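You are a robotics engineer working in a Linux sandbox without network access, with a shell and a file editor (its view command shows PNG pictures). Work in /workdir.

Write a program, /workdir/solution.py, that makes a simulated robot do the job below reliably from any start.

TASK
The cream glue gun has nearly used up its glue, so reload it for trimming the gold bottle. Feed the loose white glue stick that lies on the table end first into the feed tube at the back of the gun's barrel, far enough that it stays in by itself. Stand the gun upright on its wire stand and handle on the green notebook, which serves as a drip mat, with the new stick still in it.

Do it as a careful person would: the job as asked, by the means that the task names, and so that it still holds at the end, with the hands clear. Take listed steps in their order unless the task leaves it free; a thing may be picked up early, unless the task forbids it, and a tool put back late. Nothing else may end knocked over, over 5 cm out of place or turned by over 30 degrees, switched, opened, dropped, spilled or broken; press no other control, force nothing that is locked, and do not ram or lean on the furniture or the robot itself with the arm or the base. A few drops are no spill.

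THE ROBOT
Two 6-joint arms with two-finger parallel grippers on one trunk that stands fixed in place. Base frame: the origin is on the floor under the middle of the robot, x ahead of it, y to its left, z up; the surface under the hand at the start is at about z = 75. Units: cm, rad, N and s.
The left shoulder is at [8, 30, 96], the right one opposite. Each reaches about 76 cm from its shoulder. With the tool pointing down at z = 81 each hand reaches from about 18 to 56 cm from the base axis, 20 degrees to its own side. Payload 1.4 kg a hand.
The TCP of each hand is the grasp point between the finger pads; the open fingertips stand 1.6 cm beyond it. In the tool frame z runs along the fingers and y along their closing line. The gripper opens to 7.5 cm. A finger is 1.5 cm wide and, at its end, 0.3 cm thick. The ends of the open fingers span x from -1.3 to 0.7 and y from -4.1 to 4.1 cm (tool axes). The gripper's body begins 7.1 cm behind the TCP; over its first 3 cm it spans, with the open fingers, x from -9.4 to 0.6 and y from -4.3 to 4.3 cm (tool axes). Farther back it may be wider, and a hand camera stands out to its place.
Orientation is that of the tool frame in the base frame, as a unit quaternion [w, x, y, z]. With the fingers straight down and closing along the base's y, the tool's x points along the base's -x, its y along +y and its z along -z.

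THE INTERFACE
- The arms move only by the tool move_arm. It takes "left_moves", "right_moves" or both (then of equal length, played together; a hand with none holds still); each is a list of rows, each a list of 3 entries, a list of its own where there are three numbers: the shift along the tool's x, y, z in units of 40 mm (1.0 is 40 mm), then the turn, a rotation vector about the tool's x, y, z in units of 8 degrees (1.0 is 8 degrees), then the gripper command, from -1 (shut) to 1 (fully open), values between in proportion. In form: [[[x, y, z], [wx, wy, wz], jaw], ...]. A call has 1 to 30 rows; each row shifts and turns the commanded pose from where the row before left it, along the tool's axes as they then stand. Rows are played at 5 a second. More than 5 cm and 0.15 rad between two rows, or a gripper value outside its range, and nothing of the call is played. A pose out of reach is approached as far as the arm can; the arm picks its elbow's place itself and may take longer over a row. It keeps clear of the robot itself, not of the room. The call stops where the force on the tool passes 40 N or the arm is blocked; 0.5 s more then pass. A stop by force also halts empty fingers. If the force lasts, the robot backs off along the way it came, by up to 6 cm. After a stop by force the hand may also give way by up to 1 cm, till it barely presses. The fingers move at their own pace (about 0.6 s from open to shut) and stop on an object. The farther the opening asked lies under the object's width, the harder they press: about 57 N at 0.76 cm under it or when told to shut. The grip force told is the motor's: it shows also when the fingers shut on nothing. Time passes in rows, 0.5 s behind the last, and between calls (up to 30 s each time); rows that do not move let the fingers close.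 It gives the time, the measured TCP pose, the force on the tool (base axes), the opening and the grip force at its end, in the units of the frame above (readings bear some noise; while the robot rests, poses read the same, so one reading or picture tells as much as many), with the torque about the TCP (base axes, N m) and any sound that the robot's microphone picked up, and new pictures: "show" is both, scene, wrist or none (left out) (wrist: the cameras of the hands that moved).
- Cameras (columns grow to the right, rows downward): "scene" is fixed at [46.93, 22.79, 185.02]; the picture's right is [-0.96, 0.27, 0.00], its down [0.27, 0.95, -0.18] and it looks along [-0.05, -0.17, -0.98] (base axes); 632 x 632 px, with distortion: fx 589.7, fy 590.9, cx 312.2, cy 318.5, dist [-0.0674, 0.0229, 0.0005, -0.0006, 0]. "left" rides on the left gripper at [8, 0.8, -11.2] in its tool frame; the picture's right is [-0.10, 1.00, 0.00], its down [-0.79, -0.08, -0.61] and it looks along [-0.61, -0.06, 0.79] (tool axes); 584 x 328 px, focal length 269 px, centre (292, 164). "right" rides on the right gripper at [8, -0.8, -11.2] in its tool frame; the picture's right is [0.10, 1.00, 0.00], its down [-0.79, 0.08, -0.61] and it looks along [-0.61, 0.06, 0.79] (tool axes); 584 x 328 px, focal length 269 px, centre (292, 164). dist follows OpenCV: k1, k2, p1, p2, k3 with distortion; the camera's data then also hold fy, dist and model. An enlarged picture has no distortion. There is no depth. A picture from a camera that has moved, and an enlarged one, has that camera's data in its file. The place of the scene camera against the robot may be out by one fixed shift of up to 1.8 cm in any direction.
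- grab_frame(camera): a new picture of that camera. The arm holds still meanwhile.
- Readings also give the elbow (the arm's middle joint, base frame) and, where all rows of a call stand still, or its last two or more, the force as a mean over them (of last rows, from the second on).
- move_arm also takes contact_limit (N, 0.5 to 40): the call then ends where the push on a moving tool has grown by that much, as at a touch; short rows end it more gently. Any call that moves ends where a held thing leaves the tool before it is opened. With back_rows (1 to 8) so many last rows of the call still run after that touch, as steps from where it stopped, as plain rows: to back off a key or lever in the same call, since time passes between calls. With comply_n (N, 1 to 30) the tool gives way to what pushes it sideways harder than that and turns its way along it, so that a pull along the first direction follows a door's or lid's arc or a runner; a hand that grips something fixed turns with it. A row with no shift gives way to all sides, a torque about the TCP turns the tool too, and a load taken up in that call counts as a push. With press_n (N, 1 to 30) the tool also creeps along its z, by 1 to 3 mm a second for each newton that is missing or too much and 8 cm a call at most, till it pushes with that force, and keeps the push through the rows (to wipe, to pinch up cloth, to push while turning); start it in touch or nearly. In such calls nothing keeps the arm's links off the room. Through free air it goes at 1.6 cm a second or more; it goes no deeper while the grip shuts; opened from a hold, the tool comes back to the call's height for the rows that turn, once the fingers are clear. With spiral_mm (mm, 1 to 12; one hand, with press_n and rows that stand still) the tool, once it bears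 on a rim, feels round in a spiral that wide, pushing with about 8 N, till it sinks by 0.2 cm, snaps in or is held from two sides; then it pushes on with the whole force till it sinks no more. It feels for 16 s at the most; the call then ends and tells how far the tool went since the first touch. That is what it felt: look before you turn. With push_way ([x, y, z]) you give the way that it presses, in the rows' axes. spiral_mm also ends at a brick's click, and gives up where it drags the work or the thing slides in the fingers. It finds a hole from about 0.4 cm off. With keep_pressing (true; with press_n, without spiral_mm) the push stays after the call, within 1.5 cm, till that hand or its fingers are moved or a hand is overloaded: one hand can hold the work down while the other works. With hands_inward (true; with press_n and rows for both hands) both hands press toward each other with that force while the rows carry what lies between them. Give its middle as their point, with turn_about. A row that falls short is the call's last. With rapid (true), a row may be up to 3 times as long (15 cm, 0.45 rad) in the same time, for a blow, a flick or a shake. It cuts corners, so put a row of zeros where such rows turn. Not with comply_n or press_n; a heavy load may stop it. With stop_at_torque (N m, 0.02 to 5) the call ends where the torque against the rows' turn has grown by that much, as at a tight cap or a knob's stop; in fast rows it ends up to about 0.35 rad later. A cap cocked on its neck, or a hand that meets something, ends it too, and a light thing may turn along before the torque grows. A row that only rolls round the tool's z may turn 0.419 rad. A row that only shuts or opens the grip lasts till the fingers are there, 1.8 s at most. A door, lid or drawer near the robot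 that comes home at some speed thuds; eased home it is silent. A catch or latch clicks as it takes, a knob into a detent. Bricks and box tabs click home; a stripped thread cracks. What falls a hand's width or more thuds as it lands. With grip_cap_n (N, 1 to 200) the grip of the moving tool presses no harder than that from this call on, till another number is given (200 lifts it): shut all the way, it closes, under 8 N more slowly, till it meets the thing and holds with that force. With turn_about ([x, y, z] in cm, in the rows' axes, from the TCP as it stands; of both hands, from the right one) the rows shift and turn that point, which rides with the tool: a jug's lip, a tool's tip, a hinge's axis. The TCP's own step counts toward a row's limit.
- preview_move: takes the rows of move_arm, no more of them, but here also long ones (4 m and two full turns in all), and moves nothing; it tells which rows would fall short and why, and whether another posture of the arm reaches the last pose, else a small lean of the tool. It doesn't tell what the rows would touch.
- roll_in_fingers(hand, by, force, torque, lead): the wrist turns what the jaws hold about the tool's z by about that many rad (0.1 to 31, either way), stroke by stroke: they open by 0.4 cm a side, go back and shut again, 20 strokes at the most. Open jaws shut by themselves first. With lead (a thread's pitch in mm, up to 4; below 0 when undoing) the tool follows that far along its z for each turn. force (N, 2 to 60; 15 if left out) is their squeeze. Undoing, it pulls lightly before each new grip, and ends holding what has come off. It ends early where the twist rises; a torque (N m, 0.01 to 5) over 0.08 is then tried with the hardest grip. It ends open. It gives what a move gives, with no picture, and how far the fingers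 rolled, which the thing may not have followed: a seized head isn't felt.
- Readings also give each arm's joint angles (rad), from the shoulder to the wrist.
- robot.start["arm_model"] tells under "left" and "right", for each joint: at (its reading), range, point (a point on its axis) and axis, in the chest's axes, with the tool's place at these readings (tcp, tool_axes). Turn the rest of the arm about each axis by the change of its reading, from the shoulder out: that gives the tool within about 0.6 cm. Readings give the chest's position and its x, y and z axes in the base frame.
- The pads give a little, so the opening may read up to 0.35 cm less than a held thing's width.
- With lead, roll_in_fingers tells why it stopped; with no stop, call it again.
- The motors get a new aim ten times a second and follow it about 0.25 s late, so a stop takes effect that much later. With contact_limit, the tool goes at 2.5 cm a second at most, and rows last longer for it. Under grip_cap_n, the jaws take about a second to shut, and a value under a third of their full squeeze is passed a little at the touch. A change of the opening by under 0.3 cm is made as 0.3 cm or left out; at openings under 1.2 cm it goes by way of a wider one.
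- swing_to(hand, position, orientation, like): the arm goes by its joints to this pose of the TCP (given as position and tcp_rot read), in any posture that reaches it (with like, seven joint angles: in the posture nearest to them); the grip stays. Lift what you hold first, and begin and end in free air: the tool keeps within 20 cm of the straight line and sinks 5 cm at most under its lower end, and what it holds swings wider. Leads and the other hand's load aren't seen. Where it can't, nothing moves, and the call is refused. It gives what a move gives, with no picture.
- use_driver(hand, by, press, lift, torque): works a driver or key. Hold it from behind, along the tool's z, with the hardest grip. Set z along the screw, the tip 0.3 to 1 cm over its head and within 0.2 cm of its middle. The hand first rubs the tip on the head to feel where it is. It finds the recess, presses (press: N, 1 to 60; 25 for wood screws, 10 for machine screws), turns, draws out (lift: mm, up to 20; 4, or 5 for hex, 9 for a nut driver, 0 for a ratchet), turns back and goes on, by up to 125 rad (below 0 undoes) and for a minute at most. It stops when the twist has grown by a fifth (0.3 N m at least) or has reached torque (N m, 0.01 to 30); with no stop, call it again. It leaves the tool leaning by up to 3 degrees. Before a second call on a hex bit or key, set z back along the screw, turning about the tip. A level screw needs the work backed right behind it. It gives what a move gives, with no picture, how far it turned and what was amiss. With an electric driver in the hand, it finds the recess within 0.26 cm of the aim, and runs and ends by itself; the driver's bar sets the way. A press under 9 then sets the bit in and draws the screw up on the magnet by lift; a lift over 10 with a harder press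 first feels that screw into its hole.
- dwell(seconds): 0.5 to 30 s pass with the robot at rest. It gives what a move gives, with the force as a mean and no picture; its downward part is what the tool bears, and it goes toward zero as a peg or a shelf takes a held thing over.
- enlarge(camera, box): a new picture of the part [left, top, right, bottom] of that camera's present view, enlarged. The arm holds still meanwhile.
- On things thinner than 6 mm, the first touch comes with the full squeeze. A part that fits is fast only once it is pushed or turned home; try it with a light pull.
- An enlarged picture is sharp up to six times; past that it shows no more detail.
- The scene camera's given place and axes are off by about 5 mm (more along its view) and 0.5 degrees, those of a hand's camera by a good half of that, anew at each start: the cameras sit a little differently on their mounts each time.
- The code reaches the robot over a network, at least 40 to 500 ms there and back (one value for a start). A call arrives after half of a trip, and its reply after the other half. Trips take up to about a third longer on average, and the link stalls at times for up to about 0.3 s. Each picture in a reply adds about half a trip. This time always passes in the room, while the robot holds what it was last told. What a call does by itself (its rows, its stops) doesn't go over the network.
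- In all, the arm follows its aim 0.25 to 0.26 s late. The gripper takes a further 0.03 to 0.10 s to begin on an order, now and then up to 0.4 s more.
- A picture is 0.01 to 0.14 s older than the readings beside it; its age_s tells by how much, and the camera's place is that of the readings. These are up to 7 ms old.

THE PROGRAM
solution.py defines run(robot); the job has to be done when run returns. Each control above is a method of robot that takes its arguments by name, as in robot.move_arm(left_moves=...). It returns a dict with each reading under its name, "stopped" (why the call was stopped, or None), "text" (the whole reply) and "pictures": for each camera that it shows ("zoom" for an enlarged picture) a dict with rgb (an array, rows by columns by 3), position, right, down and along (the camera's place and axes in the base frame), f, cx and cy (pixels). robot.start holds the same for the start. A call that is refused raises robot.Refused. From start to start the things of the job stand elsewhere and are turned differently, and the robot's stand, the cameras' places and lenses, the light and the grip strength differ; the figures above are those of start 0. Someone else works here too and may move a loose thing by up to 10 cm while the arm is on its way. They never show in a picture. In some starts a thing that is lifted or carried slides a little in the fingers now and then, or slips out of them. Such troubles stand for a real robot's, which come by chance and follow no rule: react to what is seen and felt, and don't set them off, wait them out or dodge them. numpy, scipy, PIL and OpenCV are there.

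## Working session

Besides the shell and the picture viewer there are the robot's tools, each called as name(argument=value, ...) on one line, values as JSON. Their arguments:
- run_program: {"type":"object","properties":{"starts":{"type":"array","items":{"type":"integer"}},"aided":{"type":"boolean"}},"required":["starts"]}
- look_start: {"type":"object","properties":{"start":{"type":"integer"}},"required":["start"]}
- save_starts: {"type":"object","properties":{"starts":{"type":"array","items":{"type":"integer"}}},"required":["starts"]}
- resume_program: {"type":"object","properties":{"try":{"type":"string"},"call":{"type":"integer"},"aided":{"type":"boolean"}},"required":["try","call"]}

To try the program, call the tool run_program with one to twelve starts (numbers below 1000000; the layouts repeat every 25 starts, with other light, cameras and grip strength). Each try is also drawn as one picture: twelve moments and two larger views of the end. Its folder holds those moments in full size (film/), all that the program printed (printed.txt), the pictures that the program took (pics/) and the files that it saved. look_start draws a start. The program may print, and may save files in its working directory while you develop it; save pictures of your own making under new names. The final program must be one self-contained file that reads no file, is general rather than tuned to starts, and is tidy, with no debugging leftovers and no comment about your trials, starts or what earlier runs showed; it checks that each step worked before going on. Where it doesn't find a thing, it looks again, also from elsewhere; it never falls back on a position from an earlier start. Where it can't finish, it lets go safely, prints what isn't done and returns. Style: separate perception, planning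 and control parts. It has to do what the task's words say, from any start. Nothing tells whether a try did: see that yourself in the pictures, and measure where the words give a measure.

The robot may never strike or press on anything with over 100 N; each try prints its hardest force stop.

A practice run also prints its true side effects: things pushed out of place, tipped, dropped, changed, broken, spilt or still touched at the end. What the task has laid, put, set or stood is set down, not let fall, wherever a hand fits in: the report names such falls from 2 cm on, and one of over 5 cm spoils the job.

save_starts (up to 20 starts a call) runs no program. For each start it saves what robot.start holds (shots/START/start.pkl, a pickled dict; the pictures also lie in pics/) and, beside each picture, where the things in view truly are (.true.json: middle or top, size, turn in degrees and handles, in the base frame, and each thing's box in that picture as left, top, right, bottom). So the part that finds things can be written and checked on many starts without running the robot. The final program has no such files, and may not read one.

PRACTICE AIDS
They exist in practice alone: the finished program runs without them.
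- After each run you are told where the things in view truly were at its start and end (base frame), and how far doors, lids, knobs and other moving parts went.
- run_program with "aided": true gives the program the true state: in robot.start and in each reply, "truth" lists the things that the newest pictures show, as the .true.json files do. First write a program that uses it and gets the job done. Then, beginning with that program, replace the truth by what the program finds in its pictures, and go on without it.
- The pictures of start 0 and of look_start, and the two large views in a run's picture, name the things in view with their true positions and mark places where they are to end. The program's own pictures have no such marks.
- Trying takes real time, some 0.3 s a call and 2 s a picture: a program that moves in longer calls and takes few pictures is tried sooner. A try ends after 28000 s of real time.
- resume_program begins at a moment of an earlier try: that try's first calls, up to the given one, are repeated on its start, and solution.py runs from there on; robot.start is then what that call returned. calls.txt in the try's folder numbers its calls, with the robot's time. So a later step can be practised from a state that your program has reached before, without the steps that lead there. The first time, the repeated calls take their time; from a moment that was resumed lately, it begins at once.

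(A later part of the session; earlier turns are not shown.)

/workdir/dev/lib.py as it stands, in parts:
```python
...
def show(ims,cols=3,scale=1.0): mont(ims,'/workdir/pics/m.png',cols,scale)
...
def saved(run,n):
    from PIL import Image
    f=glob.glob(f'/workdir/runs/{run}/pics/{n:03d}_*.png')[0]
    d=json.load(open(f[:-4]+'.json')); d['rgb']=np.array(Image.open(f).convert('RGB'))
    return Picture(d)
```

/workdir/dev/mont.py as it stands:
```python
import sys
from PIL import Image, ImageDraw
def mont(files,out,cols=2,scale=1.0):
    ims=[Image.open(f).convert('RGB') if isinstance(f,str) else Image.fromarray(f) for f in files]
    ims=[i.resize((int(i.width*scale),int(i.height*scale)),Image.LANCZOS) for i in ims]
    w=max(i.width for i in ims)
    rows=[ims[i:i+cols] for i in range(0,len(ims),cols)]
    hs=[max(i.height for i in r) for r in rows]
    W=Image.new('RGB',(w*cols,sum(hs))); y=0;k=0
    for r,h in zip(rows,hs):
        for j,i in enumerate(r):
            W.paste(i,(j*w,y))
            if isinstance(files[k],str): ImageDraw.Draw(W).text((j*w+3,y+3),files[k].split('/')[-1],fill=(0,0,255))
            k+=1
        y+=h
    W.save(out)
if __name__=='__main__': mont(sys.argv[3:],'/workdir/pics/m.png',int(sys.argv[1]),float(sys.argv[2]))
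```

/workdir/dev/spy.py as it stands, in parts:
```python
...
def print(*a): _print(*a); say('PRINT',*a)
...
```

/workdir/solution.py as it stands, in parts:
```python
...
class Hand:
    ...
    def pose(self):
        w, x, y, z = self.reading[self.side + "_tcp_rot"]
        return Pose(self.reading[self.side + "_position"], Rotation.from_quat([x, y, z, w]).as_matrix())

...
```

```bash
cd /workdir; cat src/g_control.py src/h_job.py | grep -v "^\s*say(" | head -520
```

```text
# ======================================================================================
# Control: hands and cameras
# ======================================================================================

class Hand:
    """One arm, moved to poses in the base frame."""

    FULL_GAP = 7.5
    STIFFNESS = np.array([8000.0, 8000, 8000, 1000, 1000, 1000])       # of the joints, N cm a rad
    FRICTION_PLAY = np.array([3.0, 12.0, 7.0, 7.0, 7.0, 4.5]) / 1000   # lead that a joint needs to move

    def __init__(self, robot, side):
        self.robot, self.side = robot, side
        self.reading = robot.start
        chest = Pose(robot.start["chest position"], np.array(robot.start["chest axes"]).T)
        self.model = ArmModel(robot.start["arm_model"][side], chest)
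        self.aim = self.pose
        self.last_way = np.zeros(6)     # which way each joint was last told to turn
        self.opening = self.gap if robot.start[side + "_grip_force"] < 5 else 0.0

    @property
    def pose(self):
        w, x, y, z = self.reading[self.side + "_tcp_rot"]
        return Pose(self.reading[self.side + "_position"], Rotation.from_quat([x, y, z, w]).as_matrix())

    @property
    def gap(self):
        return self.reading[self.side + "_finger_gap"]

    @property
    def holding(self):
        return self.opening == 0 and self.gap > 0.5

    def rows(self, aims):
        """The rows of move_arm that lead from the present aim through these."""
        jaw = float(np.clip(2 * self.opening / self.FULL_GAP - 1, -1, 1))
        changes = [a.inverse() @ b for a, b in zip([self.aim] + aims, aims)]
        return [[(c.p / 4).tolist(), (turn_vector(c.R) / (8 * DEG)).tolist(), jaw] for c in changes]

    def note(self, reading, aim):
        """Take in the reply to a move toward `aim`; after a stop the arm aims at where it is."""
        self.reading = reading
        change = self.model.inverse(aim) - self.model.inverse(self.aim)
        self.last_way = np.where(np.abs(change) > 0.002, np.sign(change), self.last_way)
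        played = not reading["stopped"] and "out of reach" not in reading["text"]
        self.aim = aim if played else self.pose
        return played

    def follow(self, poses, step=2.5, rest=0, helper=None):
        """Command the tool through these poses, `step` cm a row. Tells whether all rows were played.

        `helper` is the other hand with a pose that it is to go to meanwhile.
        """
        aims = []
        for pose in poses:
            start = aims[-1] if aims else self.aim
            count = max(1, int(np.ceil(max(start.distance(pose) / step, start.angle(pose) / min(0.13, 0.05 * step)))))
            aims += [start.toward(pose, (i + 1) / count) for i in range(count)]
        ways = {self: aims}
        if helper is not None:
            other, goal = helper
            ways[other] = [other.aim.toward(goal, (i + 1) / len(aims)) for i in range(len(aims))]
        for first in range(0, len(aims) + rest, 30):
            legs = {hand: (way + way[-1:] * rest)[first:first + 30] for hand, way in ways.items()}
            reading = self.robot.move_arm(**{hand.side + "_moves": hand.rows(leg) for hand, leg in legs.items()})
            if not all([hand.note(reading, leg[-1]) for hand, leg in legs.items()]):
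                return False
        return True

    def move(self, goal, step=2.5, rest=0):
        return self.follow(self.model.route(self.aim, goal), step, rest)

    def rise(self, height, step=2.5):
        return height <= 0 or self.move(self.model.in_reach(self.aim.shifted(EZ * height)), step)

    def park(self, place=0):
        """Go up, clear of what stands on the table, and then to a lookout."""
        self.rise(TABLE_Z + 21 - self.pose.p[2])
        self.move(lookout(self.model, place))

    def set_opening(self, opening):
        self.opening = opening
        return self.follow([self.aim], rest=2)

    def nudge(self, goal):
        """One step toward a near pose, with the lead that the joints' friction takes."""
        joints = self.model.inverse(self.pose)
        change, lead = self.model.inverse(goal) - joints, self.model.inverse(self.aim) - joints
        way = np.sign(change) * (np.abs(change) > 0.002)
        lead += change + 0.8 * self.FRICTION_PLAY * way * (way != self.last_way)
        return self.follow([self.model.forward(self.model.limited(joints + lead))[0]], 1.0)

    def settle(self, goal, tolerance=0.2, tries=4, most_lag=4.5):
        """Work off what friction and load leave between the tool and its goal."""
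        for _ in range(tries):
            if goal.distance(self.pose) < tolerance and goal.angle(self.pose) < 1.5 * DEG:
                return
            if self.aim.distance(self.pose) > most_lag:
                self.follow([self.pose])
                raise Trouble(f"something holds the {self.side} hand back")
            self.nudge(goal)

    def pressing(self, aim, force, point=(0, 0, 0)):
        """`aim` with the joints led on by as much as it takes to put this force on `point` (tool axes)."""
        joints = self.model.inverse(aim)
        lead = self.model.jacobian(joints, aim(point))[:3].T @ force / self.STIFFNESS
        return self.model.forward(self.model.limited(joints + lead))[0]

    def press(self, aim, force, point=(0, 0, 0), helper=None):
        return self.follow([self.pressing(aim, force, point)], 0.35, rest=1, helper=helper)

    def trimmed(self, shift, point, way):
        """The aim with `point` shifted; across `way` only by the joints that slide in a stroke along it."""
        joints = self.model.inverse(self.aim)
        slopes = self.model.jacobian(joints, self.aim(point))
        rates = np.abs(np.linalg.lstsq(slopes, [*way, 0, 0, 0], rcond=None)[0])
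        ease = np.minimum(1.5 * rates / self.FRICTION_PLAY, 1) ** 2 / np.linalg.norm(slopes[:3], axis=0).clip(15)
        eased, ahead = slopes[:3] * ease, way * (shift @ way)
        change = ease * np.linalg.solve(eased.T @ eased + 0.01 * np.eye(6), eased.T @ (shift - ahead))
        return self.model.forward(joints + change)[0].shifted(ahead)

    def stroke(self, aim, way, run_up=1.5):
        """Draw back and come to `aim` along `way` with the joints sliding.

        Friction then leaves the tool about the same distance off its aim each time.
        """
        joints = self.model.inverse(aim.shifted(-run_up * way))
        slack = np.clip(2 * (joints - self.model.inverse(aim)), -2 * self.FRICTION_PLAY, 2 * self.FRICTION_PLAY)
        drawn = self.model.forward(joints + slack)[0]
        return self.follow([drawn, drawn] + [aim.shifted(-back * way) for back in np.linspace(run_up, 0, 7)], 1.5)


class Cameras:
    """Takes pictures, whole or enlarged round given points."""

    def __init__(self, robot, hands):
        self.robot = robot
        self.hands = {hand.side: hand for hand in hands}
        self.lenses = {name: self.whole(name) for name in ("scene", *self.hands)}
        self.mounts = {side: hand.pose.inverse() @ self.lenses[side].pose for side, hand in self.hands.items()}

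    def whole(self, name):
        return Picture(self.robot.grab_frame(camera=name)["pictures"][name])

    def viewpoints(self):
        """Names of cameras to look with, one after the other; the free hands move in between."""
        yield "scene"
        free = [hand for hand in self.hands.values() if not hand.holding]
        for place in (0, 1):
            for hand in free:
                hand.park(place)
            yield "scene"
        for hand in free:
            for place in (1, 2, 3):
                hand.park(place)
                yield hand.side
            hand.park()

    def close_up(self, name, points, border):
        """An enlarged picture that shows these points with `border` cm round them."""
        lens = self.lenses[name]
        if name in self.hands:
            lens.pose = self.hands[name].pose @ self.mounts[name]
        points = np.atleast_2d(points)
        pixels, room = lens.project(points), border * lens.scale(points)[:, None]
        low = np.clip((pixels - room).min(axis=0), 0, lens.size)
        high = np.clip((pixels + room).max(axis=0), 0, lens.size)
        size = lens.size * np.clip(((high - low) / lens.size).max(), 1 / 6, 1)
        corner = np.clip((low + high - size) / 2, 0, lens.size - size)
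        box = [int(round(v)) for v in (*corner, *(corner + size))]
        return Picture(self.robot.enlarge(camera=name, box=box)["pictures"]["zoom"])


# ======================================================================================
# Control: the work of each hand
# ======================================================================================

def need(result, problem):
    if result is None:
        raise Trouble(problem)
    return result


class StickHand:
    """The hand that feeds the stick."""

    OPENING = 3.0
    FEED_DEPTH = BORE_DEPTH - 0.12
    MOST_PUSH = 28.0
    FLEX = 0.04     # cm a newton by which the arm's links bend, unseen by its readings

    def __init__(self, hand, eyes):
        self.hand, self.eyes = hand, eyes
        self.grasp = None
        self.found_at = None    # where the stick was at first
        self.laying = None      # the tool's pose for laying the held stick there
        self.view = None        # the hand's picture of the stick as it was picked up
        self.gauge = None       # set while the hand is at the tube
        self.roll = 0.0         # of the hand round the bore

    @property
    def has_stick(self):
        return self.hand.holding and self.hand.gap < 1.4

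    def check_hold(self):
        if not self.has_stick:
            raise Trouble("the glue stick is not in the fingers")

    def find(self, gun, obstacles):
        """Look for the lying stick, with the hand out of the way, and for a grasp clear of these parts."""
        self.hand.park()
        stick = self.eyes.find_stick()
        self.grasp = plan_stick_grasp(self.hand.model, stick, gun, obstacles, self.OPENING)
        self.found_at = self.found_at or stick
        return stick

    def pick(self, gun, obstacles):
        """Take the stick off the table, clear of these parts (in the gun's axes).

        A narrow gap shows that only the fingers' ends have it; it is then laid down and taken anew.
        """
        hand = self.hand
        for least_gap in (0.88, 0.88, 0.88, 0.6):
            if self._straddle(self.find(gun, obstacles)):
                hand.set_opening(0)
                self.laying = Pose([*self.found_at.p[:2], min(hand.pose.p[2], TABLE_Z + 2)], hand.pose.R)
                if self.has_stick and hand.rise(5) and self.has_stick and hand.gap > least_gap:
                    self.view = self.eyes.view_of_held_stick(hand, self.grasp.held)
                    return
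            self.retire()
        raise Trouble("the glue stick could not be picked up")

    def _straddle(self, stick):
        """Bring the open fingers down round the stick's middle; tells whether it still lies there."""
        hand, grasp = self.hand, self.grasp
        hand.opening = self.OPENING
        hand.move(high_over(hand.model, grasp.tool(stick)))
        for height in (5.0, 2.5):
            above = grasp.tool(stick).shifted(EZ * height)
            hand.move(above)
            hand.settle(above, tolerance=0.3)
            stick = self.eyes.stick_at(stick, hand.side)
            if stick is None:
                return False
        tool = grasp.tool(stick)
        hand.settle(tool.shifted(1.5 * EZ))
        hand.follow([hand.aim.shifted(EZ * (tool.p[2] - 1.3 - hand.aim.p[2]))], 0.8, rest=1)
        stick = self.eyes.stick_at(stick, hand.side)
        if stick is None:
            return False
        aside, along, _ = stick.inverse()(hand.pose(grasp.held.p))
        return abs(aside) < 0.9 and abs(along) < 0.9

    def _with_tip_at(self, depth, away=0.0):
        """The tool with the stick along the bore, its tip this deep and so far off toward the hand's side."""
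        return feed_pose(self.gauge.tube, self.gauge.held, self.roll, turn(EY * self.roll) @ [0, depth, away])

    def _come_beside_mouth(self, gun, held):
        """Bring the hand, with the stick or without, to where its camera has the tube in view."""
        hand, with_stick = self.hand, self.hand.opening == 0
        gauge = FeedGauge(self.eyes.cameras, hand, gun, held, self.view)
        self.roll = plan_feed_roll(hand.model, gauge.tube, held)
        self.gauge = gauge
        waiting = self._with_tip_at(-3, 8)
        hand.rise(waiting.p[2] - hand.aim.p[2] - 3)
        hand.move(waiting)
        for depth, away in ((-1.8, 4.5), (-2.8, 4.0), (-1.0, 5.5), (-2.0, 3.5)):
            if with_stick:
                self.check_hold()
            hand.move(self._with_tip_at(depth, away))
            hand.settle(self._with_tip_at(depth, away), tolerance=0.4)
            if self.has_stick == with_stick and gauge.measure(with_stick):
                return gauge
        raise Trouble("the stick and the feed tube can't be made out together")

    def _line_up(self, gun):
        """Bring the stick in line with the bore, its tip just short of the mouth."""
        hand, gauge = self.hand, self._come_beside_mouth(gun, self.grasp.held)
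        hand.follow([self._with_tip_at(-2.5, away) for away in (3, 0)], 1.5)
        hand.stroke(self._with_tip_at(-1.2), gauge.way)
        for _ in range(7):
            seen = gauge.measure()
            slant = np.linalg.norm(turn_between(hand.pose.R @ gauge.held.R[:, 1], gauge.way))
            if seen and np.linalg.norm(gauge.tip + 0.7 * EY) < 0.35 and slant < 2 * DEG:
                return
            hand.stroke(self._with_tip_at(-0.7) @ hand.pose.inverse() @ hand.aim, gauge.way)
            self.check_hold()
        raise Trouble("the stick does not line up with the feed tube")

    def enter(self, gun):
        """Dab the tip at the mouth until it is in: the bore leaves only a millimetre of play.

        If it keeps landing on the rim, spots round the middle are tried. Gives the aim at which
        the tip rests in the mouth.
        """
        self._line_up(gun)
        hand, gauge = self.hand, self.gauge
        gain, misses = np.array([0.6, 1.0, 0.6]), 0
        for _ in range(25):
            point, way = gauge.held(STICK_TIP), gauge.way
            spot = 0.12 * (misses > 1) * turn(2.4 * misses * EY) @ EX
            hand.stroke(hand.trimmed(gauge.tube.R @ (gain * (spot + 0.1 * EY - gauge.tip)), point, way), way)
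            self.check_hold()
            gain = np.full(3, 0.45)
            aside, deep, up = gauge.tip - spot
            if np.hypot(aside, up) > 0.1 or deep < -0.05:
                continue
            resting = hand.aim
            hand.press(resting, 3.5 * way, point)
            seen = gauge.measure()
            aside, deep, up = gauge.tip
            if seen and deep > 0.03 and np.hypot(aside, up) < (0.22 if deep > 0.17 else 0.11):
                return resting
            hand.follow([resting.shifted(-1.5 * way)], 0.8)
            hand.stroke(resting.shifted(-0.8 * way), way)
            gauge.measure()
            gain[1], misses = 1.0, misses + 1
        raise Trouble("the stick does not enter the feed tube")

    def push(self, resting, holder):
        """Push the stick down the bore, no harder than it takes, with the gun held against it."""
        hand, gauge = self.hand, self.gauge
        point, way = gauge.held(STICK_TIP), gauge.way
        start = hand.pose(point)

        def lean(force):
            aim = resting.shifted(way * ((hand.pose(point) - start) @ way))
            hand.press(aim, force * way, point, holder.bracing(-force * way))

        force = force_when_seen = 4.0
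        limit, depth = self.MOST_PUSH, gauge.tip[1]
        for _ in range(40):
            lean(force)
            self.check_hold()
            progress = gauge.tip[1] - self.FLEX * (force - force_when_seen) - depth
            depth += progress
            if depth > 2.6 and progress > 0.1 and gauge.measure(with_stick=False):
                force_when_seen, depth = force, gauge.tip[1]
            if progress > 0.3 and depth > 1.5 and force > 6:
                limit = min(force + 4, self.MOST_PUSH)
            missing = self.FEED_DEPTH - depth
            home = missing < 0.1 + 0.2 * progress or (missing < 0.28 and progress < 0.08)
            if home or force >= limit:
                break
            force += np.clip(5 * (min(0.5 * missing + 0.06, 0.8) - progress), -3, 2)
        for share in (0.35, 0.0):
            lean(share * force)
        if depth < 1.0:
            raise Trouble("the stick does not go down the feed tube")

    def leave_stick(self):
        """Open the fingers and draw them off the stick sideways."""
        hand = self.hand
        hand.set_opening(self.OPENING)
        clear = hand.aim.shifted(-4 * hand.aim.R[:, 2])
        hand.follow([clear], 1.0)
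        hand.move(clear.shifted(-4 * clear.R[:, 2] - 7 * self.gauge.way))
        self.gauge = None

    def regrip(self, gun, depth):
        """Take the stick, which is this deep in the tube, 4.5 cm behind the mouth. Gives the aim there."""
        hand = self.hand
        hand.opening = self.OPENING
        gauge = self._come_beside_mouth(gun, held_stick(28 * DEG).shifted(-0.6 * EZ))
        for away in (3, 0):
            hand.move(self._with_tip_at(0.5, away), 1.5)
            hand.settle(self._with_tip_at(0.5, away))
        gauge.measure(with_stick=False)
        hand.settle(self._with_tip_at(0.5))
        hand.set_opening(0)
        self.check_hold()
        gauge.measure(with_stick=False)
        gauge.held = gauge.held @ Pose(EY * (depth - gauge.tip[1]))
        return hand.aim

    def retire(self):
        """Leave the stick in the tube or lay it back, if it is still held, and take the hand out of the way."""
        hand = self.hand
        if self.gauge is not None:
            if hand.holding and self.gauge.tip[1] > 0.5:
                self.leave_stick()
            else:
                hand.follow([hand.pose.shifted(-5 * self.gauge.way)], 1.0)
        for height, step in ((16, 2.5), (2, 2.0), (-1, 0.6)):
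            if hand.holding and self.laying:
                hand.move(hand.model.in_reach(self.laying.shifted(EZ * height)), step)
        self.gauge = None
        if hand.opening == 0:
            hand.set_opening(self.OPENING)
        hand.park()


class GunHand:
    """A hand that holds and carries the gun."""

    CARRY_HEIGHT = 22.0     # lifts the cord clear of what it lies on

    def __init__(self, hand, eyes):
        self.hand, self.eyes = hand, eyes
        self.grip = None
        self.gun = None         # as the scene camera last saw it
        self.seen_from = None   # the tool's pose at that time
        self.resting = None     # the aim at which the hand just holds the gun on the ground
        self.places = []        # while the gun is lifted: where it can be put down

    def check_hold(self):
        if not self.hand.holding:
            raise Trouble("the glue gun has slipped out of the fingers")

    def tool_for(self, gun):
        """The tool's pose that puts the held gun there."""
        hold = self.grip.tool.p
        return self.seen_from.turned(turn_vector(gun.R @ self.gun.R.T)).shifted(gun(hold) - self.gun(hold))

    def sight(self, ground=None, least_evidence=20):
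        """See how the gun lies in the hand; tells whether it showed. `ground` is the height that it rests at.

        Where the hand hides too much of it, it is taken to have followed the hand.
        """
        now, then = self.hand.pose, self.seen_from
        expected = self.gun.turned(turn_vector(now.R @ then.R.T), self.gun(self.grip.tool.p)).shifted(now.p - then.p)
        if ground is not None:
            expected = expected.shifted(EZ * (ground - underside(expected)))
        seen = self.eyes.held_gun(expected, self.grip, least_evidence)
        self.gun, self.seen_from = seen or expected, now
        return seen is not None

    def take(self, gun, grip):
        """Grip the gun where it rests, without lifting it."""
        hand, hold = self.hand, grip.tool.p
        felt = ahead = gun      # in the frame of the hand's readings
        swing = plan_gun_swing(hand.model, gun, grip)
        self.gun, self.grip = gun, grip

        def tool(back):
            return (felt @ grip.tool).turned(EZ * swing).shifted(back * gun.R @ grip.way_in)

        hand.opening = grip.opening
        hand.rise(TABLE_Z + 19 - hand.pose.p[2])
        hand.move(hand.model.in_reach(tool(12).shifted(5 * EZ)))
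        for back, reach, trust in ((12, 3.0, 1.0), (7, 1.0, 0.6)):
            short_of_it = hand.model.in_reach(tool(back))
            hand.move(short_of_it)
            hand.settle(short_of_it, tolerance=0.4)
            ahead = need(self.eyes.gun_ahead(hand.side, ahead, reach), "the glue gun is not where it was")
            felt = felt.shifted(trust * (ahead(hold) - felt(hold)))
            swing = plan_gun_swing(hand.model, felt, grip)
        hand.move(tool(0), 1.5)
        hand.settle(tool(0))
        self.seen_from = hand.pose
        if not self.sight(underside(gun), least_evidence=8) or np.linalg.norm(self.gun(hold) - gun(hold)) > 1.5:
            raise Trouble("the glue gun is not where it was")
        hand.set_opening(grip.width + 0.9)
        hand.set_opening(0)
        if abs(hand.gap - grip.width) > 0.6:
            raise Trouble("the fingers did not shut squarely on the gun")
        self.gun = gun.turned(EZ * swing, gun(hold))
        self.straighten(underside(gun))

    def straighten(self, ground):
        """Turn the hand until the gun rests squarely on the ground, which has this height."""
        for turns_left in (3, 2, 1, 0):
            seen = self.sight(ground)
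            settled = at_rest(self.gun, ground)
            if not seen or not turns_left or self.gun.angle(settled) < 3 * DEG:
                break
            self.hand.nudge(self.tool_for(settled))
        self.resting = self.hand.aim

    def bracing(self, force):
        """This hand and its aim for holding against a push; the table takes a part of it."""
        return self.hand, self.hand.pressing(self.resting, 0.6 * force * [1, 1, 0])

    def lift(self):
        """Take the gun off the ground, and make sure that the grip is as good as it was."""
        gap = self.hand.gap
        self.places = [at_rest(self.gun, underside(self.gun))]
        self.hand.rise(9, 2.0)
        self.check_hold()
        if self.hand.gap < gap - 0.4:
            raise Trouble("the glue gun has slid in the fingers")

    def carry_to(self, place):
        """Bring the lifted gun over this place, the higher the farther it has to go and turn."""
        hand, tool = self.hand, self.tool_for(place)
        height = min(self.CARRY_HEIGHT, 7 + np.linalg.norm((tool.p - hand.pose.p)[:2]) + 7 * tool.angle(hand.pose))
        top = Pose([*hand.aim.p[:2], tool.p[2] + height], hand.aim.R)
        for pose in (top, tool.shifted(EZ * height), tool.shifted(EZ * 9)):
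            hand.move(hand.model.in_reach(pose), 2.0)
            self.check_hold()
        self._hover(place)

    def _hover(self, place):
        """Hold the gun squarely a little over its place, however it hangs in the fingers."""
        goal = place.shifted(3.5 * EZ)
        for _ in range(4):
            seen = self.sight()
            offset = np.linalg.norm(self.gun(FEET) - goal(FEET), axis=1).max()
            if seen and self.gun.angle(goal) < 3 * DEG and offset < 0.8:
                return
            self.hand.settle(self.tool_for(goal), tolerance=0.3, tries=3, most_lag=9)
            self.check_hold()

    def lower(self, place):
        """Let the gun down until it sinks no more. Pressing it down would drag its stand, which folds."""
        hand, tool = self.hand, self.tool_for(place)
        self.places[1:] = [place]
        stalls = 0
        for _ in range(20):
            height = hand.pose.p[2]
            hand.nudge(Pose([*tool.p[:2], height - 0.7], tool.R))
            self.check_hold()
            stalls = stalls + 1 if height - hand.pose.p[2] < 0.2 else 0
            if stalls >= (1 if hand.pose.p[2] < tool.p[2] + 1.5 else 2):
                break
        hand.press(hand.pose, -EZ)
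        if abs(hand.pose.p[2] - tool.p[2]) > 3.5:
            raise Trouble("the gun did not come to rest at the height of its place")
        self.sight(underside(place))
        self.resting = hand.aim
```

```bash
cd /workdir; sed -n 1690,1870p solution.py; sed -n 995,1170p solution.py
```

```text
        self.resting = hand.aim

    def shift_to(self, place):
        self.lift()
        self.carry_to(place)
        self.lower(place)
        self.places = []

    def let_go(self):
        """Take the strain off the resting gun, open the fingers and draw them off it."""
        hand = self.hand
        self.places = []
        if hand.holding:
            hand.press(hand.pose, -1.5 * EZ)
            hand.set_opening(hand.gap + 0.6)
        elif hand.opening == 0:
            hand.rise(3, 1.2)
        hand.set_opening(self.grip.opening)
        if hand.pose.p[2] < TABLE_Z + 16:
            hand.move(hand.model.in_reach(hand.aim.shifted(self.gun.R @ self.grip.way_out)), 1.2)
        self.grip = None
        hand.park()

    def retire(self):
        """Put the gun on the nearest known place if it is lifted, and take the hand out of the way."""
        if self.grip is None:
            return
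        if self.hand.holding and self.places:
            place = min(self.places, key=self.hand.pose.distance)
            with suppress(Trouble):
                self.carry_to(place)
                self.lower(place)
        self.let_go()


# ======================================================================================
# The job
# ======================================================================================

class Job:
    """Looks how things stand, does what is still missing, and looks again."""

    ROUNDS = 24
    PATIENCE = 8        # how often the same trouble may come up
    FIRM_DEPTH = 3.3

    def __init__(self, robot):
        self.failures = (Trouble, robot.Refused)
        left, right = Hand(robot, "left"), Hand(robot, "right")
        self.eyes = Eyes(Cameras(robot, [left, right]))
        self.holder, self.helper = GunHand(left, self.eyes), GunHand(right, self.eyes)
        self.feeder = StickHand(right, self.eyes)
        self.found_at = None    # where the gun was at first
        self.pushes = 0         # how often the stick was pushed into the tube
        self.placings = 0       # how often the gun was carried to the notebook
        self.depth = None       # of the new stick in the tube, once it is there
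        self.stood_at = None    # where the gun was let go on the notebook

    @property
    def is_loaded(self):
        """The stick is well down the tube, or as far as several pushes got it."""
        return bool(self.depth) and (self.depth > self.FIRM_DEPTH or self.pushes >= 3)

    def run(self):
        troubles = []
        for _ in range(self.ROUNDS):
            try:
                if self.work():
                    print(f"Done: the stick is {self.depth:.1f} cm deep in the gun, which stands on the notebook.")
                    return
            except self.failures as trouble:
                print(f"Trouble: {trouble}.")
                for worker in (self.helper, self.feeder, self.holder):
                    with suppress(*self.failures):
                        worker.retire()
                troubles.append(str(trouble))
                if troubles.count(troubles[-1]) == self.PATIENCE:
                    break
        print("Not done:", "the gun was not seen to stand on the notebook." if self.depth else
              "the stick is not in the gun, and the gun is not on the notebook.")

    def work(self):
        """One round; tells whether it found nothing left to do."""
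        eyes = self.eyes
        gun = (self.stood_at and eyes.gun_at(self.stood_at)) or eyes.find_gun()
        self.found_at, self.stood_at = self.found_at or gun, None
        if not stands(gun):
            self.right_gun(gun)
            return False
        depth = eyes.stick_depth(gun) if self.pushes else None
        self.depth = self.depth if depth and self.is_loaded else depth
        book = eyes.find_book()
        if self.is_loaded:
            if room_on_book(book, gun(GUN_HOLD)) > 0 and gun.p[2] < book.p[2] - 0.5:
                gun = need(eyes.gun_at(gun.shifted(EZ * BOOK_HEIGHT)), "the glue gun is not where it was")
            if room_on_book(book, gun(FEET)) > 0.3 and (room_on_book(book, gun(NOZZLE)) > 0 or self.placings >= 2):
                if gun.R[2, 1] < -3.5 * DEG:
                    raise Trouble("the gun's wire stand has folded")
                return True
            self.holder.take(gun, TOP_GRIP)
        else:
            self.load(gun)
        self.stand_gun(book)
        return False

    def right_gun(self, gun):
        """Stand the fallen gun up, or lay it where that can be done."""
        arm, other_arm = self.holder.hand.model, self.helper.hand.model
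        taker, grip, place = plan_righting(arm, other_arm, gun, self.eyes.find_free_spots(gun, self.found_at))
        worker = self.holder if taker is arm else self.helper
        worker.take(gun, grip)
        worker.shift_to(place)
        worker.let_go()

    def other_place(self, gun):
        spots = self.eyes.find_free_spots(gun, self.found_at)
        return plan_feed_place(self.holder.hand.model, self.feeder.hand.model, gun, spots)

    def free_stick(self, gun):
        """The lying stick. If it can't be seen or got at, the gun is moved aside for the next round."""
        try:
            return self.feeder.find(gun, GUN)
        except Trouble:
            place = self.other_place(gun)
            if place.distance(gun) > 7 and not self.placings:
                self.holder.take(gun, TOP_GRIP)
                self.holder.shift_to(place)
            raise

    def load(self, gun):
        """Feed the stick into the standing gun, which the other hand holds against the push."""
        holder, feeder = self.holder, self.feeder
        if self.depth:
            holder.take(gun, TOP_GRIP)
        elif gun.inverse()(self.free_stick(gun).p)[1] > -11:    # the holding hand would be in the way
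            feeder.pick(gun, GUN)
            feeder.hand.park()
            holder.take(gun, TOP_GRIP)
        else:
            holder.take(gun, TOP_GRIP)
            feeder.pick(holder.gun, GUN + [TOP_GRIP.hand])
        if ease_of_feeding(feeder.hand.model, holder.gun) < 0.15:
            holder.shift_to(self.other_place(gun))
        while not self.is_loaded:
            resting = feeder.regrip(holder.gun, self.depth) if self.depth else feeder.enter(holder.gun)
            self.pushes += 1
            feeder.push(resting, holder)
            feeder.leave_stick()
            holder.sight(underside(holder.gun))
            self.depth = self.eyes.stick_depth(holder.gun)
            need(self.depth, "the stick did not stay in the feed tube")
        feeder.retire()

    def stand_gun(self, book):
        """Carry the held gun to the notebook, and let go once it stands well on it."""
        holder, eyes = self.holder, self.eyes
        book = eyes.follow_book(book)
        stand = plan_stand(holder.hand.model, book, holder.gun.yaw)
        holder.lift()
        self.placings += 1
        for least_room in (0.8, 0.8, 0.5, 0.4):
            holder.carry_to(stand)
            book = eyes.follow_book(book)
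            if self.fits(stand, book, least_room):
                holder.lower(stand)
                book = eyes.follow_book(book)
                if self.fits(holder.gun, book, least_room):
                    holder.let_go()
                    self.stood_at = Pose.level(*holder.gun.p[:2], book.p[2], holder.gun.yaw)
                    return
            stand = plan_stand(holder.hand.model, book, holder.gun.yaw)
        raise Trouble("the gun does not come to stand squarely on the notebook")

    @staticmethod
    def fits(gun, book, least_room):
        return (gun.tilt < 7 * DEG and room_on_book(book, gun(FEET)) > least_room
                and room_on_book(book, gun(NOZZLE)) > 8 * (least_room - 0.8))


def run(robot):
    Job(robot).run()
# ======================================================================================
# Planning: grasps and places
# ======================================================================================

def best(options, what):
    """The choice with the highest score among (score, choice) pairs."""
    if not options:
        raise Trouble(f"{what} is out of reach")
    return max(options, key=lambda option: option[0])[1]


def lookout(arm, place):
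    """Poses high over the table: 0 is well out of the scene camera's way, the others look at the table."""
    x, y = arm.points[0, :2]
    ahead, outward = ((26, 14), (32, -2), (38, -18), (42, 2))[place]
    tool = Pose([x + ahead, y + np.sign(y) * outward, TABLE_Z + 29.5], axes_from(-EZ, -EX))
    return arm.in_reach(tool.turned(-EY * (0.8 if place else 0.3)))


def high_over(arm, tool):
    """A pose over this one at the table from which the hand passes over the standing gun."""
    return arm.in_reach(tool.shifted(16 * EZ))


def held_stick(lean):
    """The stick in the tool's axes, with the fingers leaning toward its tip."""
    along = np.array([np.cos(lean), 0, np.sin(lean)])
    return Pose([0, 0, 1.1], np.column_stack([EY, along, np.cross(EY, along)]))


@dataclass
class StickGrasp:
    heading: float      # of the end that will go in
    roll: float
    held: Pose

    def tool(self, stick):
        yaw = self.heading + wrapped(stick.yaw - self.heading, np.pi)
        return Pose(stick.p, turn(EZ * yaw) @ turn(EY * self.roll)) @ self.held.inverse()


def plan_stick_grasp(arm, stick, gun, obstacles, opening):
    """A grasp across the stick's middle that leaves one end free and in the hand camera's view.

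    The hand needs more room on the upper part of its way down, where that camera does not guide it yet.
    """
    hand = np.vstack([gripper_points(opening), CAMERA_POINTS])

    def clearance(poses):
        swept = gun.inverse()(np.vstack([pose(hand) for pose in poses]))
        return min(part.clearance(swept) for part in obstacles)

    options = []
    for end, roll, lean in product((0, np.pi), range(-36, 37, 6), (28, 20, 12)):
        grasp = StickGrasp(stick.yaw + end, roll * DEG, held_stick(lean * DEG))
        tool = grasp.tool(stick)
        reach = arm.margin(tool.shifted(-EZ), tool.shifted(5 * EZ))
        if reach < 0.03:
            continue
        high = high_over(arm, tool)
        room = min(clearance([high.toward(tool.shifted(5 * EZ), share) for share in np.linspace(0, 1, 6)]) - 1.0,
                   clearance([tool.shifted(2.5 * EZ), tool]) - 0.1)
        if room > 0:
            options.append((6 * min(reach, 0.3) + 1.5 * min(room, 2.5) - 0.04 * abs(roll) + 0.06 * lean
                            - 0.03 * tool(arm.wrist_in_tool)[0], grasp))
    return best(options, "the glue stick")


def feed_pose(tube, held, roll, tip):
    """The tool with the stick along the bore and its tip at this place (tube axes)."""
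    return tube @ Pose(np.asarray(tip) - STICK_TIP, turn(EY * roll)) @ held.inverse()


def feed_rolls(arm, tube, held):
    """Rolls of the feeding hand round the bore at which its camera looks on from the side, with the joints' room."""
    for roll in np.array([-75, -65, -55, 55, 65, 75]) * DEG:
        reach = arm.margin(*(feed_pose(tube, held, roll, EY * depth) for depth in (-3, 7)))
        if reach > 0.1:
            yield reach, roll


def plan_feed_roll(arm, tube, held):
    options = []
    for reach, roll in feed_rolls(arm, tube, held):
        toward_robot = (tube.R @ turn(EY * roll))[0, 2] < 0
        options.append((min(reach, 0.4) + toward_robot - 0.2 * abs(abs(roll) - 65 * DEG), roll))
    return best(options, "the feed tube")


def plan_gun_swing(arm, gun, grip):
    """How far askew the hand has to come to reach the gun."""
    options = []
    for swing in np.linspace(-grip.most_swing, grip.most_swing, 31):
        reach = arm.margin((gun @ grip.tool).turned(EZ * swing))
        if reach > 0.08:
            options.append((min(reach, 0.3) - 0.8 * abs(swing), swing))
    return best(options, "the glue gun")


def ease(arm, gun, grip):
    """The room that the joints have for taking or leaving the gun there; more than 0.3 rad is no better."""
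    tool = gun @ grip.tool
    return min(arm.margin(tool, tool.shifted(4 * EZ), tool.shifted(0.8 * gun.R @ grip.way_out)), 0.3)


def places_at(spots, posture):
    return [Pose.level(*spot, yaw) @ posture for spot in spots for yaw in np.arange(0, 360, 10) * DEG]


def turn_cost(gun, place):
    """Each turn of the gun drags its cord about."""
    return 0.06 * abs(wrapped(place.yaw - gun.yaw))


def plan_righting(arm, other_arm, gun, spots):
    """The next move for a fallen gun: the arm, its grip, and the place where the gun is put.

    `arm` stands it up if it can. Otherwise either arm first lays it where that can be done.
    """
    righting = side_grip(gun, BARE_BARREL, -10 * DEG, 15 * DEG)
    if ease(arm, gun, righting) > 0.15:
        takes, then, posture = [(arm, righting)], TOP_GRIP, STANDING
    else:
        grips = [side_grip(gun, stretch, lean * DEG, roll * DEG)
                 for stretch, lean, roll in product((BARE_BARREL, BARE_HANDLE), (10, 25, 40), (0, -15, 15))]
        takes, then, posture = product((arm, other_arm), grips), righting, FALLEN[int(gun.R[2, 0] < 0)]
    places = [(max(ease(arm, place, then), 0), place) for place in places_at(spots, posture)]
    goal = best([(going_on - turn_cost(gun, place), place) for going_on, place in places], "the table")
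    options = []
    for taker, grip in takes:
        taking = ease(taker, gun, grip)
        for going_on, place in places if taking > 0.1 else []:
            room = min(taking, ease(taker, place, grip))
            if room > 0.1:
                turns = turn_cost(gun, place) + 3 * turn_cost(place, goal) * (going_on < 0.15)
                options.append((room + going_on - turns, (taker, grip, place)))
    return best(options, "the fallen glue gun")


def ease_of_feeding(arm, gun):
    """The room that the joints have for feeding a stick, however it is held, into the gun where it stands."""
    return min(max((reach for reach, _ in feed_rolls(arm, gun @ TUBE, held_stick(lean * DEG))), default=0.0)
               for lean in (12, 28))


def plan_feed_place(holding_arm, feeding_arm, gun, spots):
    """Where to stand the gun so that it can be held and fed. A step ahead would lay its cord over its old place."""
    options = []
    for place in places_at(spots, STANDING):
        room = min(ease(holding_arm, place, TOP_GRIP), ease_of_feeding(feeding_arm, place))
        if room > 0.15:
            options.append((room - turn_cost(gun, place) - 0.02 * abs(gun.inverse()(place.p)[1] + 4), place))
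    return best(options, "the feed tube")


def room_on_book(book, points):
    """How far inside the notebook's edge the outermost of these points lies."""
    return (BOOK_HALF - np.abs(book.inverse()(np.atleast_2d(points))[:, :2])).min()


def plan_stand(arm, book, heading):
    """Where the gun is to stand: feet well on the notebook, nozzle over it, the hand on the robot's side."""
    options = []
    for yaw, middle in product(np.arange(0, 360, 4) * DEG, (1.6, 2.4, 3.2, 3.9)):
        gun = book @ Pose.level(0, 0, 0, yaw) @ Pose(-EY * middle)
        feet, nozzle = room_on_book(book, gun(FEET)), room_on_book(book, gun(NOZZLE))
        if feet < 1.0 or gun.R[0, 1] > -0.3:
            continue
        tool = gun @ TOP_GRIP.tool
        reach = arm.margin(tool.shifted(-2 * EZ), tool.shifted(9 * EZ).turned(-0.2 * gun.R[:, 0]))
        if reach > 0.03:
            options.append((min(feet, 2.2) + 0.7 * min(nozzle, 1.3) + 6 * min(reach, 0.3)
                            - 0.2 * abs(wrapped(gun.yaw - heading)), gun))
    return best(options, "the notebook")
```

```bash
cd /workdir/dev; export OMP_NUM_THREADS=1; python3 -c "
from lib import *
r='038_start419'
ims=[cv2.resize(saved(r,n).rgb,(520,int(520*saved(r,n).rgb.shape[0]/saved(r,n).rgb.shape[1])),interpolation=cv2.INTER_AREA) for n in (34,45,46,51,55,60,72,121,122,239,245,248)]
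show(ims,3)
"
```

```text
(no output)
```

View /workdir/pics/m.png

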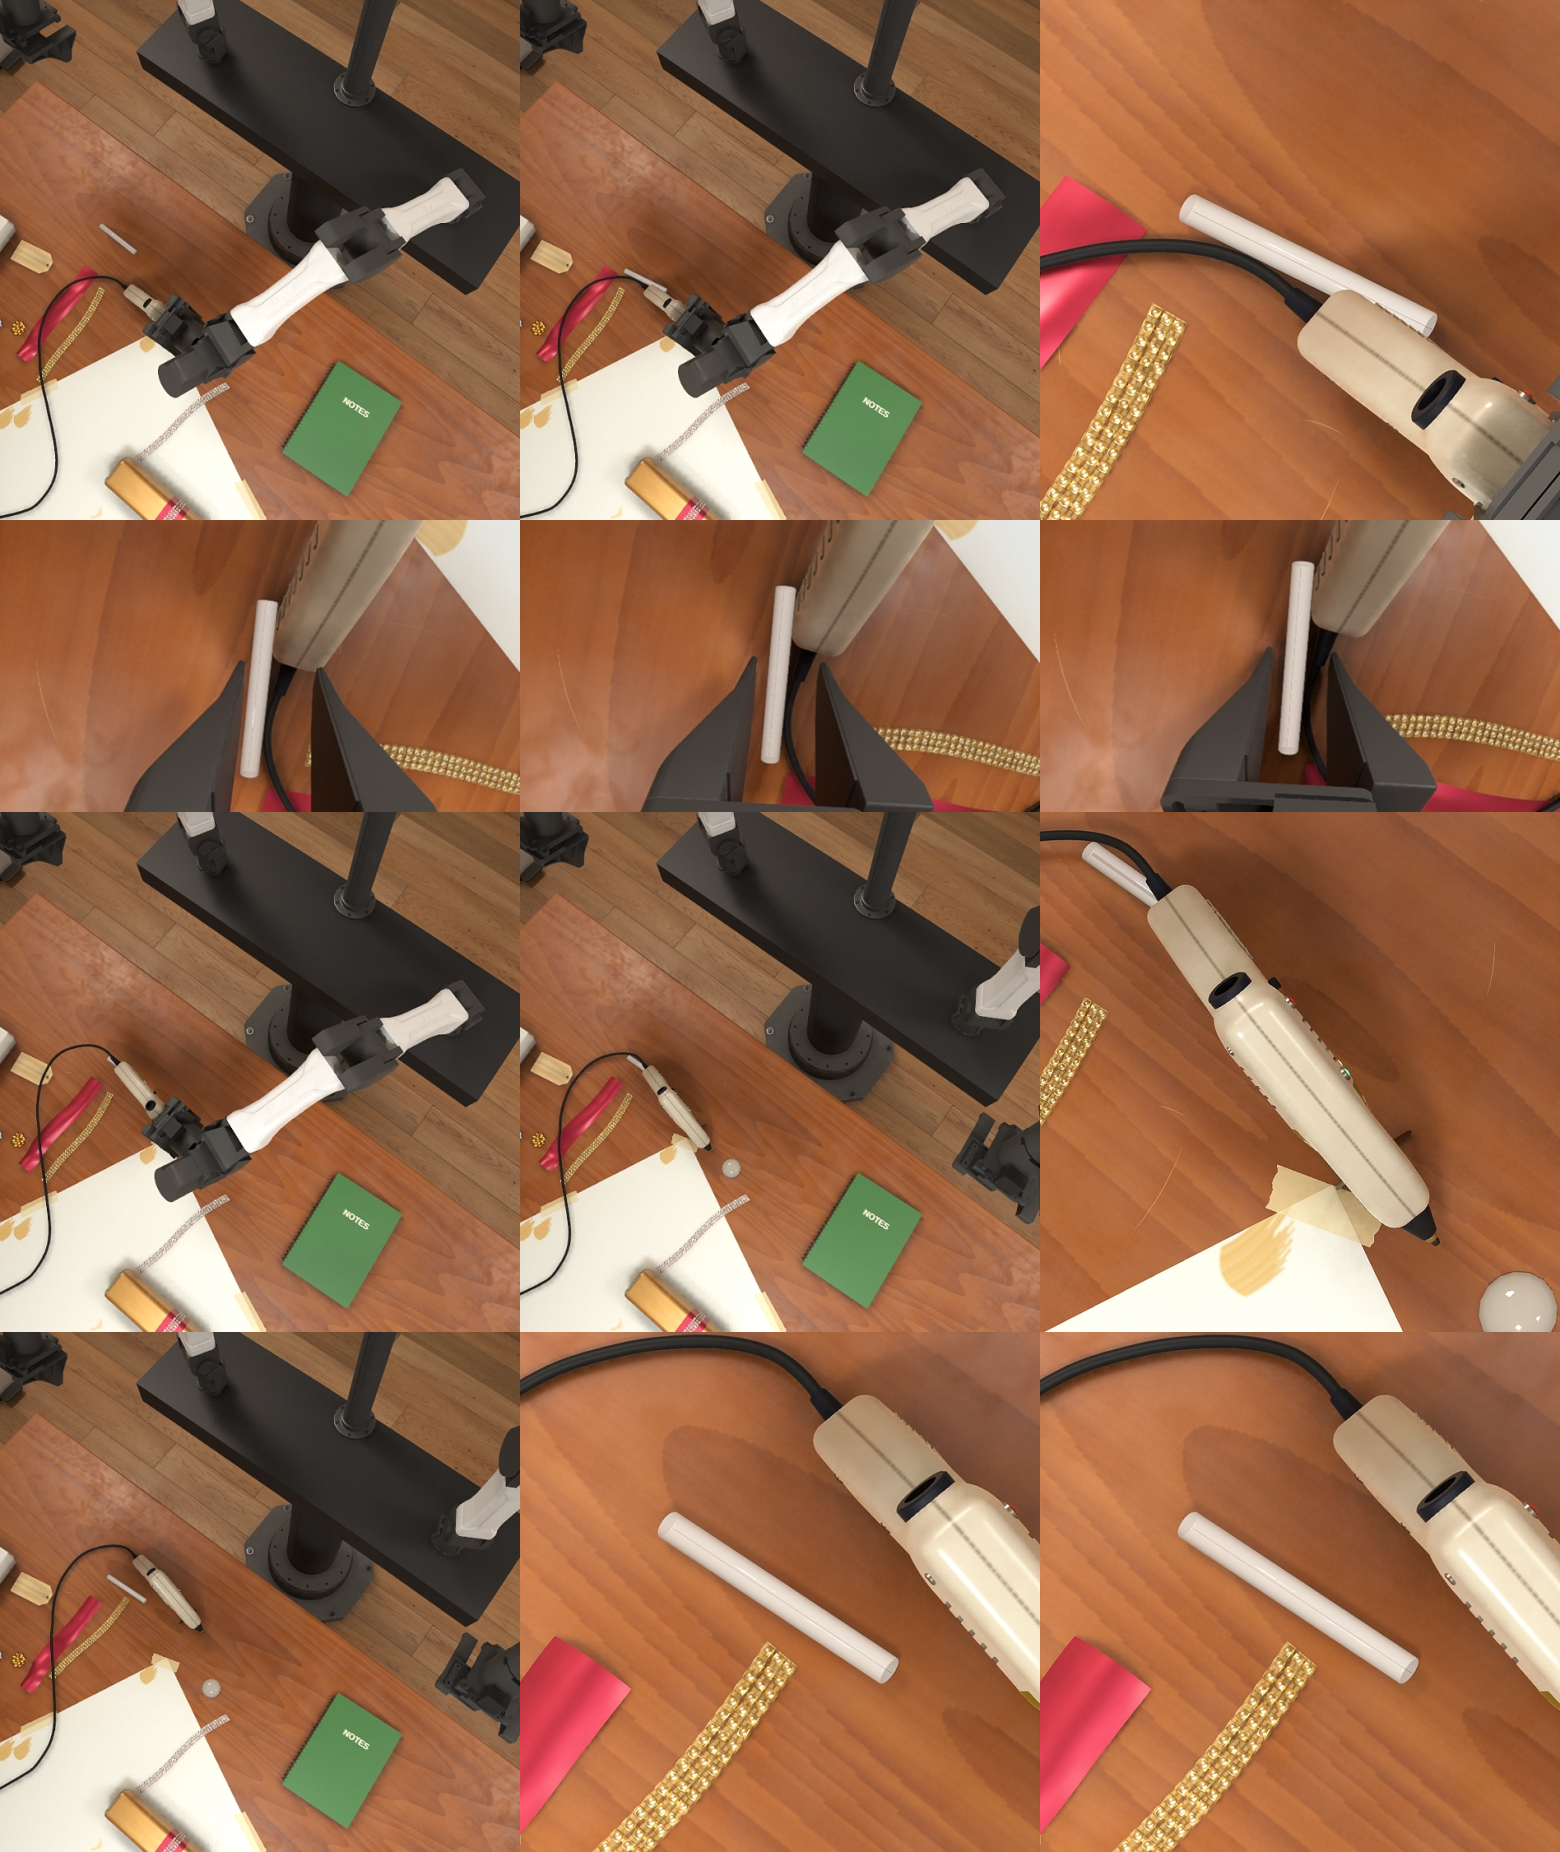

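```bash
cd /workdir/dev; export OMP_NUM_THREADS=1; python3 -c "
from lib import *
r='038_start415'
ims=[cv2.resize(saved(r,n).rgb,(520,int(520*saved(r,n).rgb.shape[0]/saved(r,n).rgb.shape[1])),interpolation=cv2.INTER_AREA) for n in (35,36,59,41,44,93)]
show(ims,3)
for n in (41,44,89,93,97): p=saved(r,n); print(n,p.pose.p,p.pose.R.T.ravel())
"; cat mk.sh; ls /workdir/dev | tr '\n' ' '; cat none.py; sed -n 906,992p /workdir/solution.py
```

```text
41 [ 54.   -21.43  94.97] [ 1.    0.09  0.05  0.08 -0.98  0.17  0.06 -0.17 -0.98]
44 [ 56.36 -25.21  91.72] [ 0.99  0.1   0.05  0.09 -0.98  0.17  0.06 -0.16 -0.98]
89 [ 54.98 -26.72  94.53] [ 0.97  0.08  0.25  0.03 -0.98  0.18  0.26 -0.17 -0.95]
93 [ 55.32 -25.88  91.64] [ 0.96  0.1   0.25  0.05 -0.98  0.18  0.26 -0.16 -0.95]
97 [ 55.51 -26.21  90.23] [ 0.96  0.09  0.25  0.05 -0.99  0.16  0.26 -0.14 -0.95]
#!/bin/bash
cd /workdir; cat src/*.py dev/spy.py "$@" > solution.py; echo "run=_wrap(run)" >> solution.py; python3 -c "import solution"
base.py body.py books.pkl de.py de2.py de3.py de4.py de5.py depth.pkl ds.py ds2.py e1.py e12.py e13.py e2.py e3.py e4.py e5.py e6.py e7.py e8.py e9.py ev.py faults.py final.py firstlast.py g1.pkl g1.py g2.py g3.py g4.py g5.py g6.py g7.py g8.py gauge.pkl ge.py hg.py kin.py lib.py mk.sh mkds.py mont.py none.py p1.py p2.py p3.py p4.py p5.py p6.py p7.py p8.py p9.py plan1.py probe.py r1.py rg.py spy.py sub.py sv.py t1.py t10.py t11.py t12.py t13.py t14.py t15.py t16.py t17.py t18.py t19.py t2.py t20.py t3.py t30.py t31.py t32.py t33.py t34.py t35.py t4.py t40.py t41.py t42.py t43.py t44.py t45.py t46.py t47.py t48.py t49.py t5.py t6.py t7.py t8.py t9.py t_grid.py t_right.py topview.py v1.py v2.py v3.py 
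class ArmModel:
    """Kinematics of one arm: base yaw, three pitch joints, wrist yaw and roll."""

    LEAST_BEND = 0.25
    HAND_BULK = np.array([[5.0, 0, -10], [-8, 0, -8], [-2, 0, -2]])     # camera, gripper's body, fingers

    def __init__(self, model, chest):
        used = np.linalg.norm(model["axis"], axis=1) > 0.5
        self.rest = np.array(model["at"])[used]
        self.limits = np.array(model["range"])[used]
        self.points = chest(np.array(model["point"])[used])
        self.axes = unit(np.array(model["axis"])[used]) @ chest.R.T
        self.tool = chest @ Pose(model["tcp"], Rotation.from_matrix(np.array(model["tool_axes"]).T).as_matrix())
        wrist = self.points[5] + self.axes[5] * ((self.points[4] - self.points[5]) @ self.axes[5])
        self.wrist_in_tool = self.tool.inverse()(wrist)
        ahead = np.cross(self.axes[1], EZ)
        self.rest_bearing = np.arctan2(ahead[1], ahead[0])
        flat = np.array([[(p - self.points[0]) @ ahead, p[2]] for p in (*self.points[1:4], wrist)])
        links = np.diff(flat, axis=0)
        self.shoulder = flat[0]
        self.lengths = np.linalg.norm(links, axis=1)
        self.rest_slopes = np.arctan2(links[:, 0], links[:, 1])
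        self.rest_slopes[1:] %= 2 * np.pi
        straight = self.rest[2] - (self.rest_slopes[1] - self.rest_slopes[0])
        self.limits[2, 0] = straight + self.LEAST_BEND

    def forward(self, joints):
        """The tool's pose, and a point and the direction of each joint's axis."""
        motion, points, axes = Pose([0, 0, 0]), [], []
        for point, axis, change in zip(self.points, self.axes, joints - self.rest):
            points.append(motion(point))
            axes.append(motion.R @ axis)
            motion = motion @ Pose([0, 0, 0]).turned(axis * change, point)
        return motion @ self.tool, np.array(points), np.array(axes)

    def inverse(self, pose):
        """The joint angles for this pose; for one too far off, those of the stretched arm."""
        wrist, pointing = pose(self.wrist_in_tool), pose.R[:, 2]
        out = (wrist - self.points[0]) * [1, 1, 0]
        last_slope = np.pi - np.arctan2(pointing @ unit(out), -pointing[2])
        span = (np.array([np.linalg.norm(out), wrist[2]]) - self.shoulder
                - self.lengths[2] * np.array([np.sin(last_slope), np.cos(last_slope)]))
        upper, lower = self.lengths[:2]
        bend = np.arccos(np.clip((span @ span - upper ** 2 - lower ** 2) / (2 * upper * lower), -1, 1))
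        slope = np.arctan2(*span) - np.arctan2(lower * np.sin(bend), upper + lower * np.cos(bend))
        joints = self.rest.copy()
        joints[0] += (np.arctan2(out[1], out[0]) - self.rest_bearing) * self.axes[0, 2]
        joints[1:4] += np.diff(np.array([slope, slope + bend, last_slope]) - self.rest_slopes, prepend=0)
        for joint, column in ((4, 2), (5, 0)):
            reached, _, axes = self.forward(joints)
            axis, have, want = axes[joint], reached.R[:, column], pose.R[:, column]
            joints[joint] += np.arctan2(np.cross(have, want) @ axis, have @ want - (have @ axis) * (want @ axis))
        return joints

    def margin(self, *poses):
        """The least room that any joint has left at these poses (below 0: out of reach).

        Each cm between the hand and the shoulder, or the shelf that the arms stand on, counts as 0.1 rad.
        """
        joints = np.array([self.inverse(pose) for pose in poses])
        bulk = np.vstack([pose(self.HAND_BULK) for pose in poses]) - self.points[1]
        off_body = min(np.linalg.norm(bulk, axis=1).min() - 10, np.maximum(bulk[:, 0] - 13, bulk[:, 2] + 6).min())
        return min((joints - self.limits[:, 0]).min(), (self.limits[:, 1] - joints).min(), 0.1 * off_body)

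    def limited(self, joints):
        return np.clip(joints, self.limits[:, 0], self.limits[:, 1])

    def in_reach(self, pose):
        """This pose, drawn toward the shoulder or pushed away from it as far as the joints need."""
        inward = unit((self.points[0] - pose(self.wrist_in_tool)) * [1, 1, 0])
        options = [pose.shifted(inward * shift) for shift in sorted(np.arange(-10, 25, 0.5), key=abs)]
        return next((option for option in options if self.margin(option) > 0.1), pose)

    def jacobian(self, joints, point):
        """How a point that rides with the tool, and the tool's axes, move with each joint."""
        _, points, axes = self.forward(joints)
        return np.vstack([np.cross(axes, point - points).T, axes.T])

    def route(self, start, goal):
        """Poses from start to goal: the straight way if that is in reach, else the way by the joints."""
        shares = np.linspace(0, 1, 13)[1:]
        straight = [start.toward(goal, share) for share in shares]
        steps = np.diff([self.inverse(pose) for pose in [start] + straight], axis=0)
        if self.margin(*straight) > min(0.02, self.margin(start, goal) - 0.01) and np.abs(steps).max() < 0.6:
            return [goal]
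        first, last = self.inverse(start), self.inverse(goal)
        return [self.forward(first + share * (last - first))[0] for share in shares[:-1]] + [goal]
```

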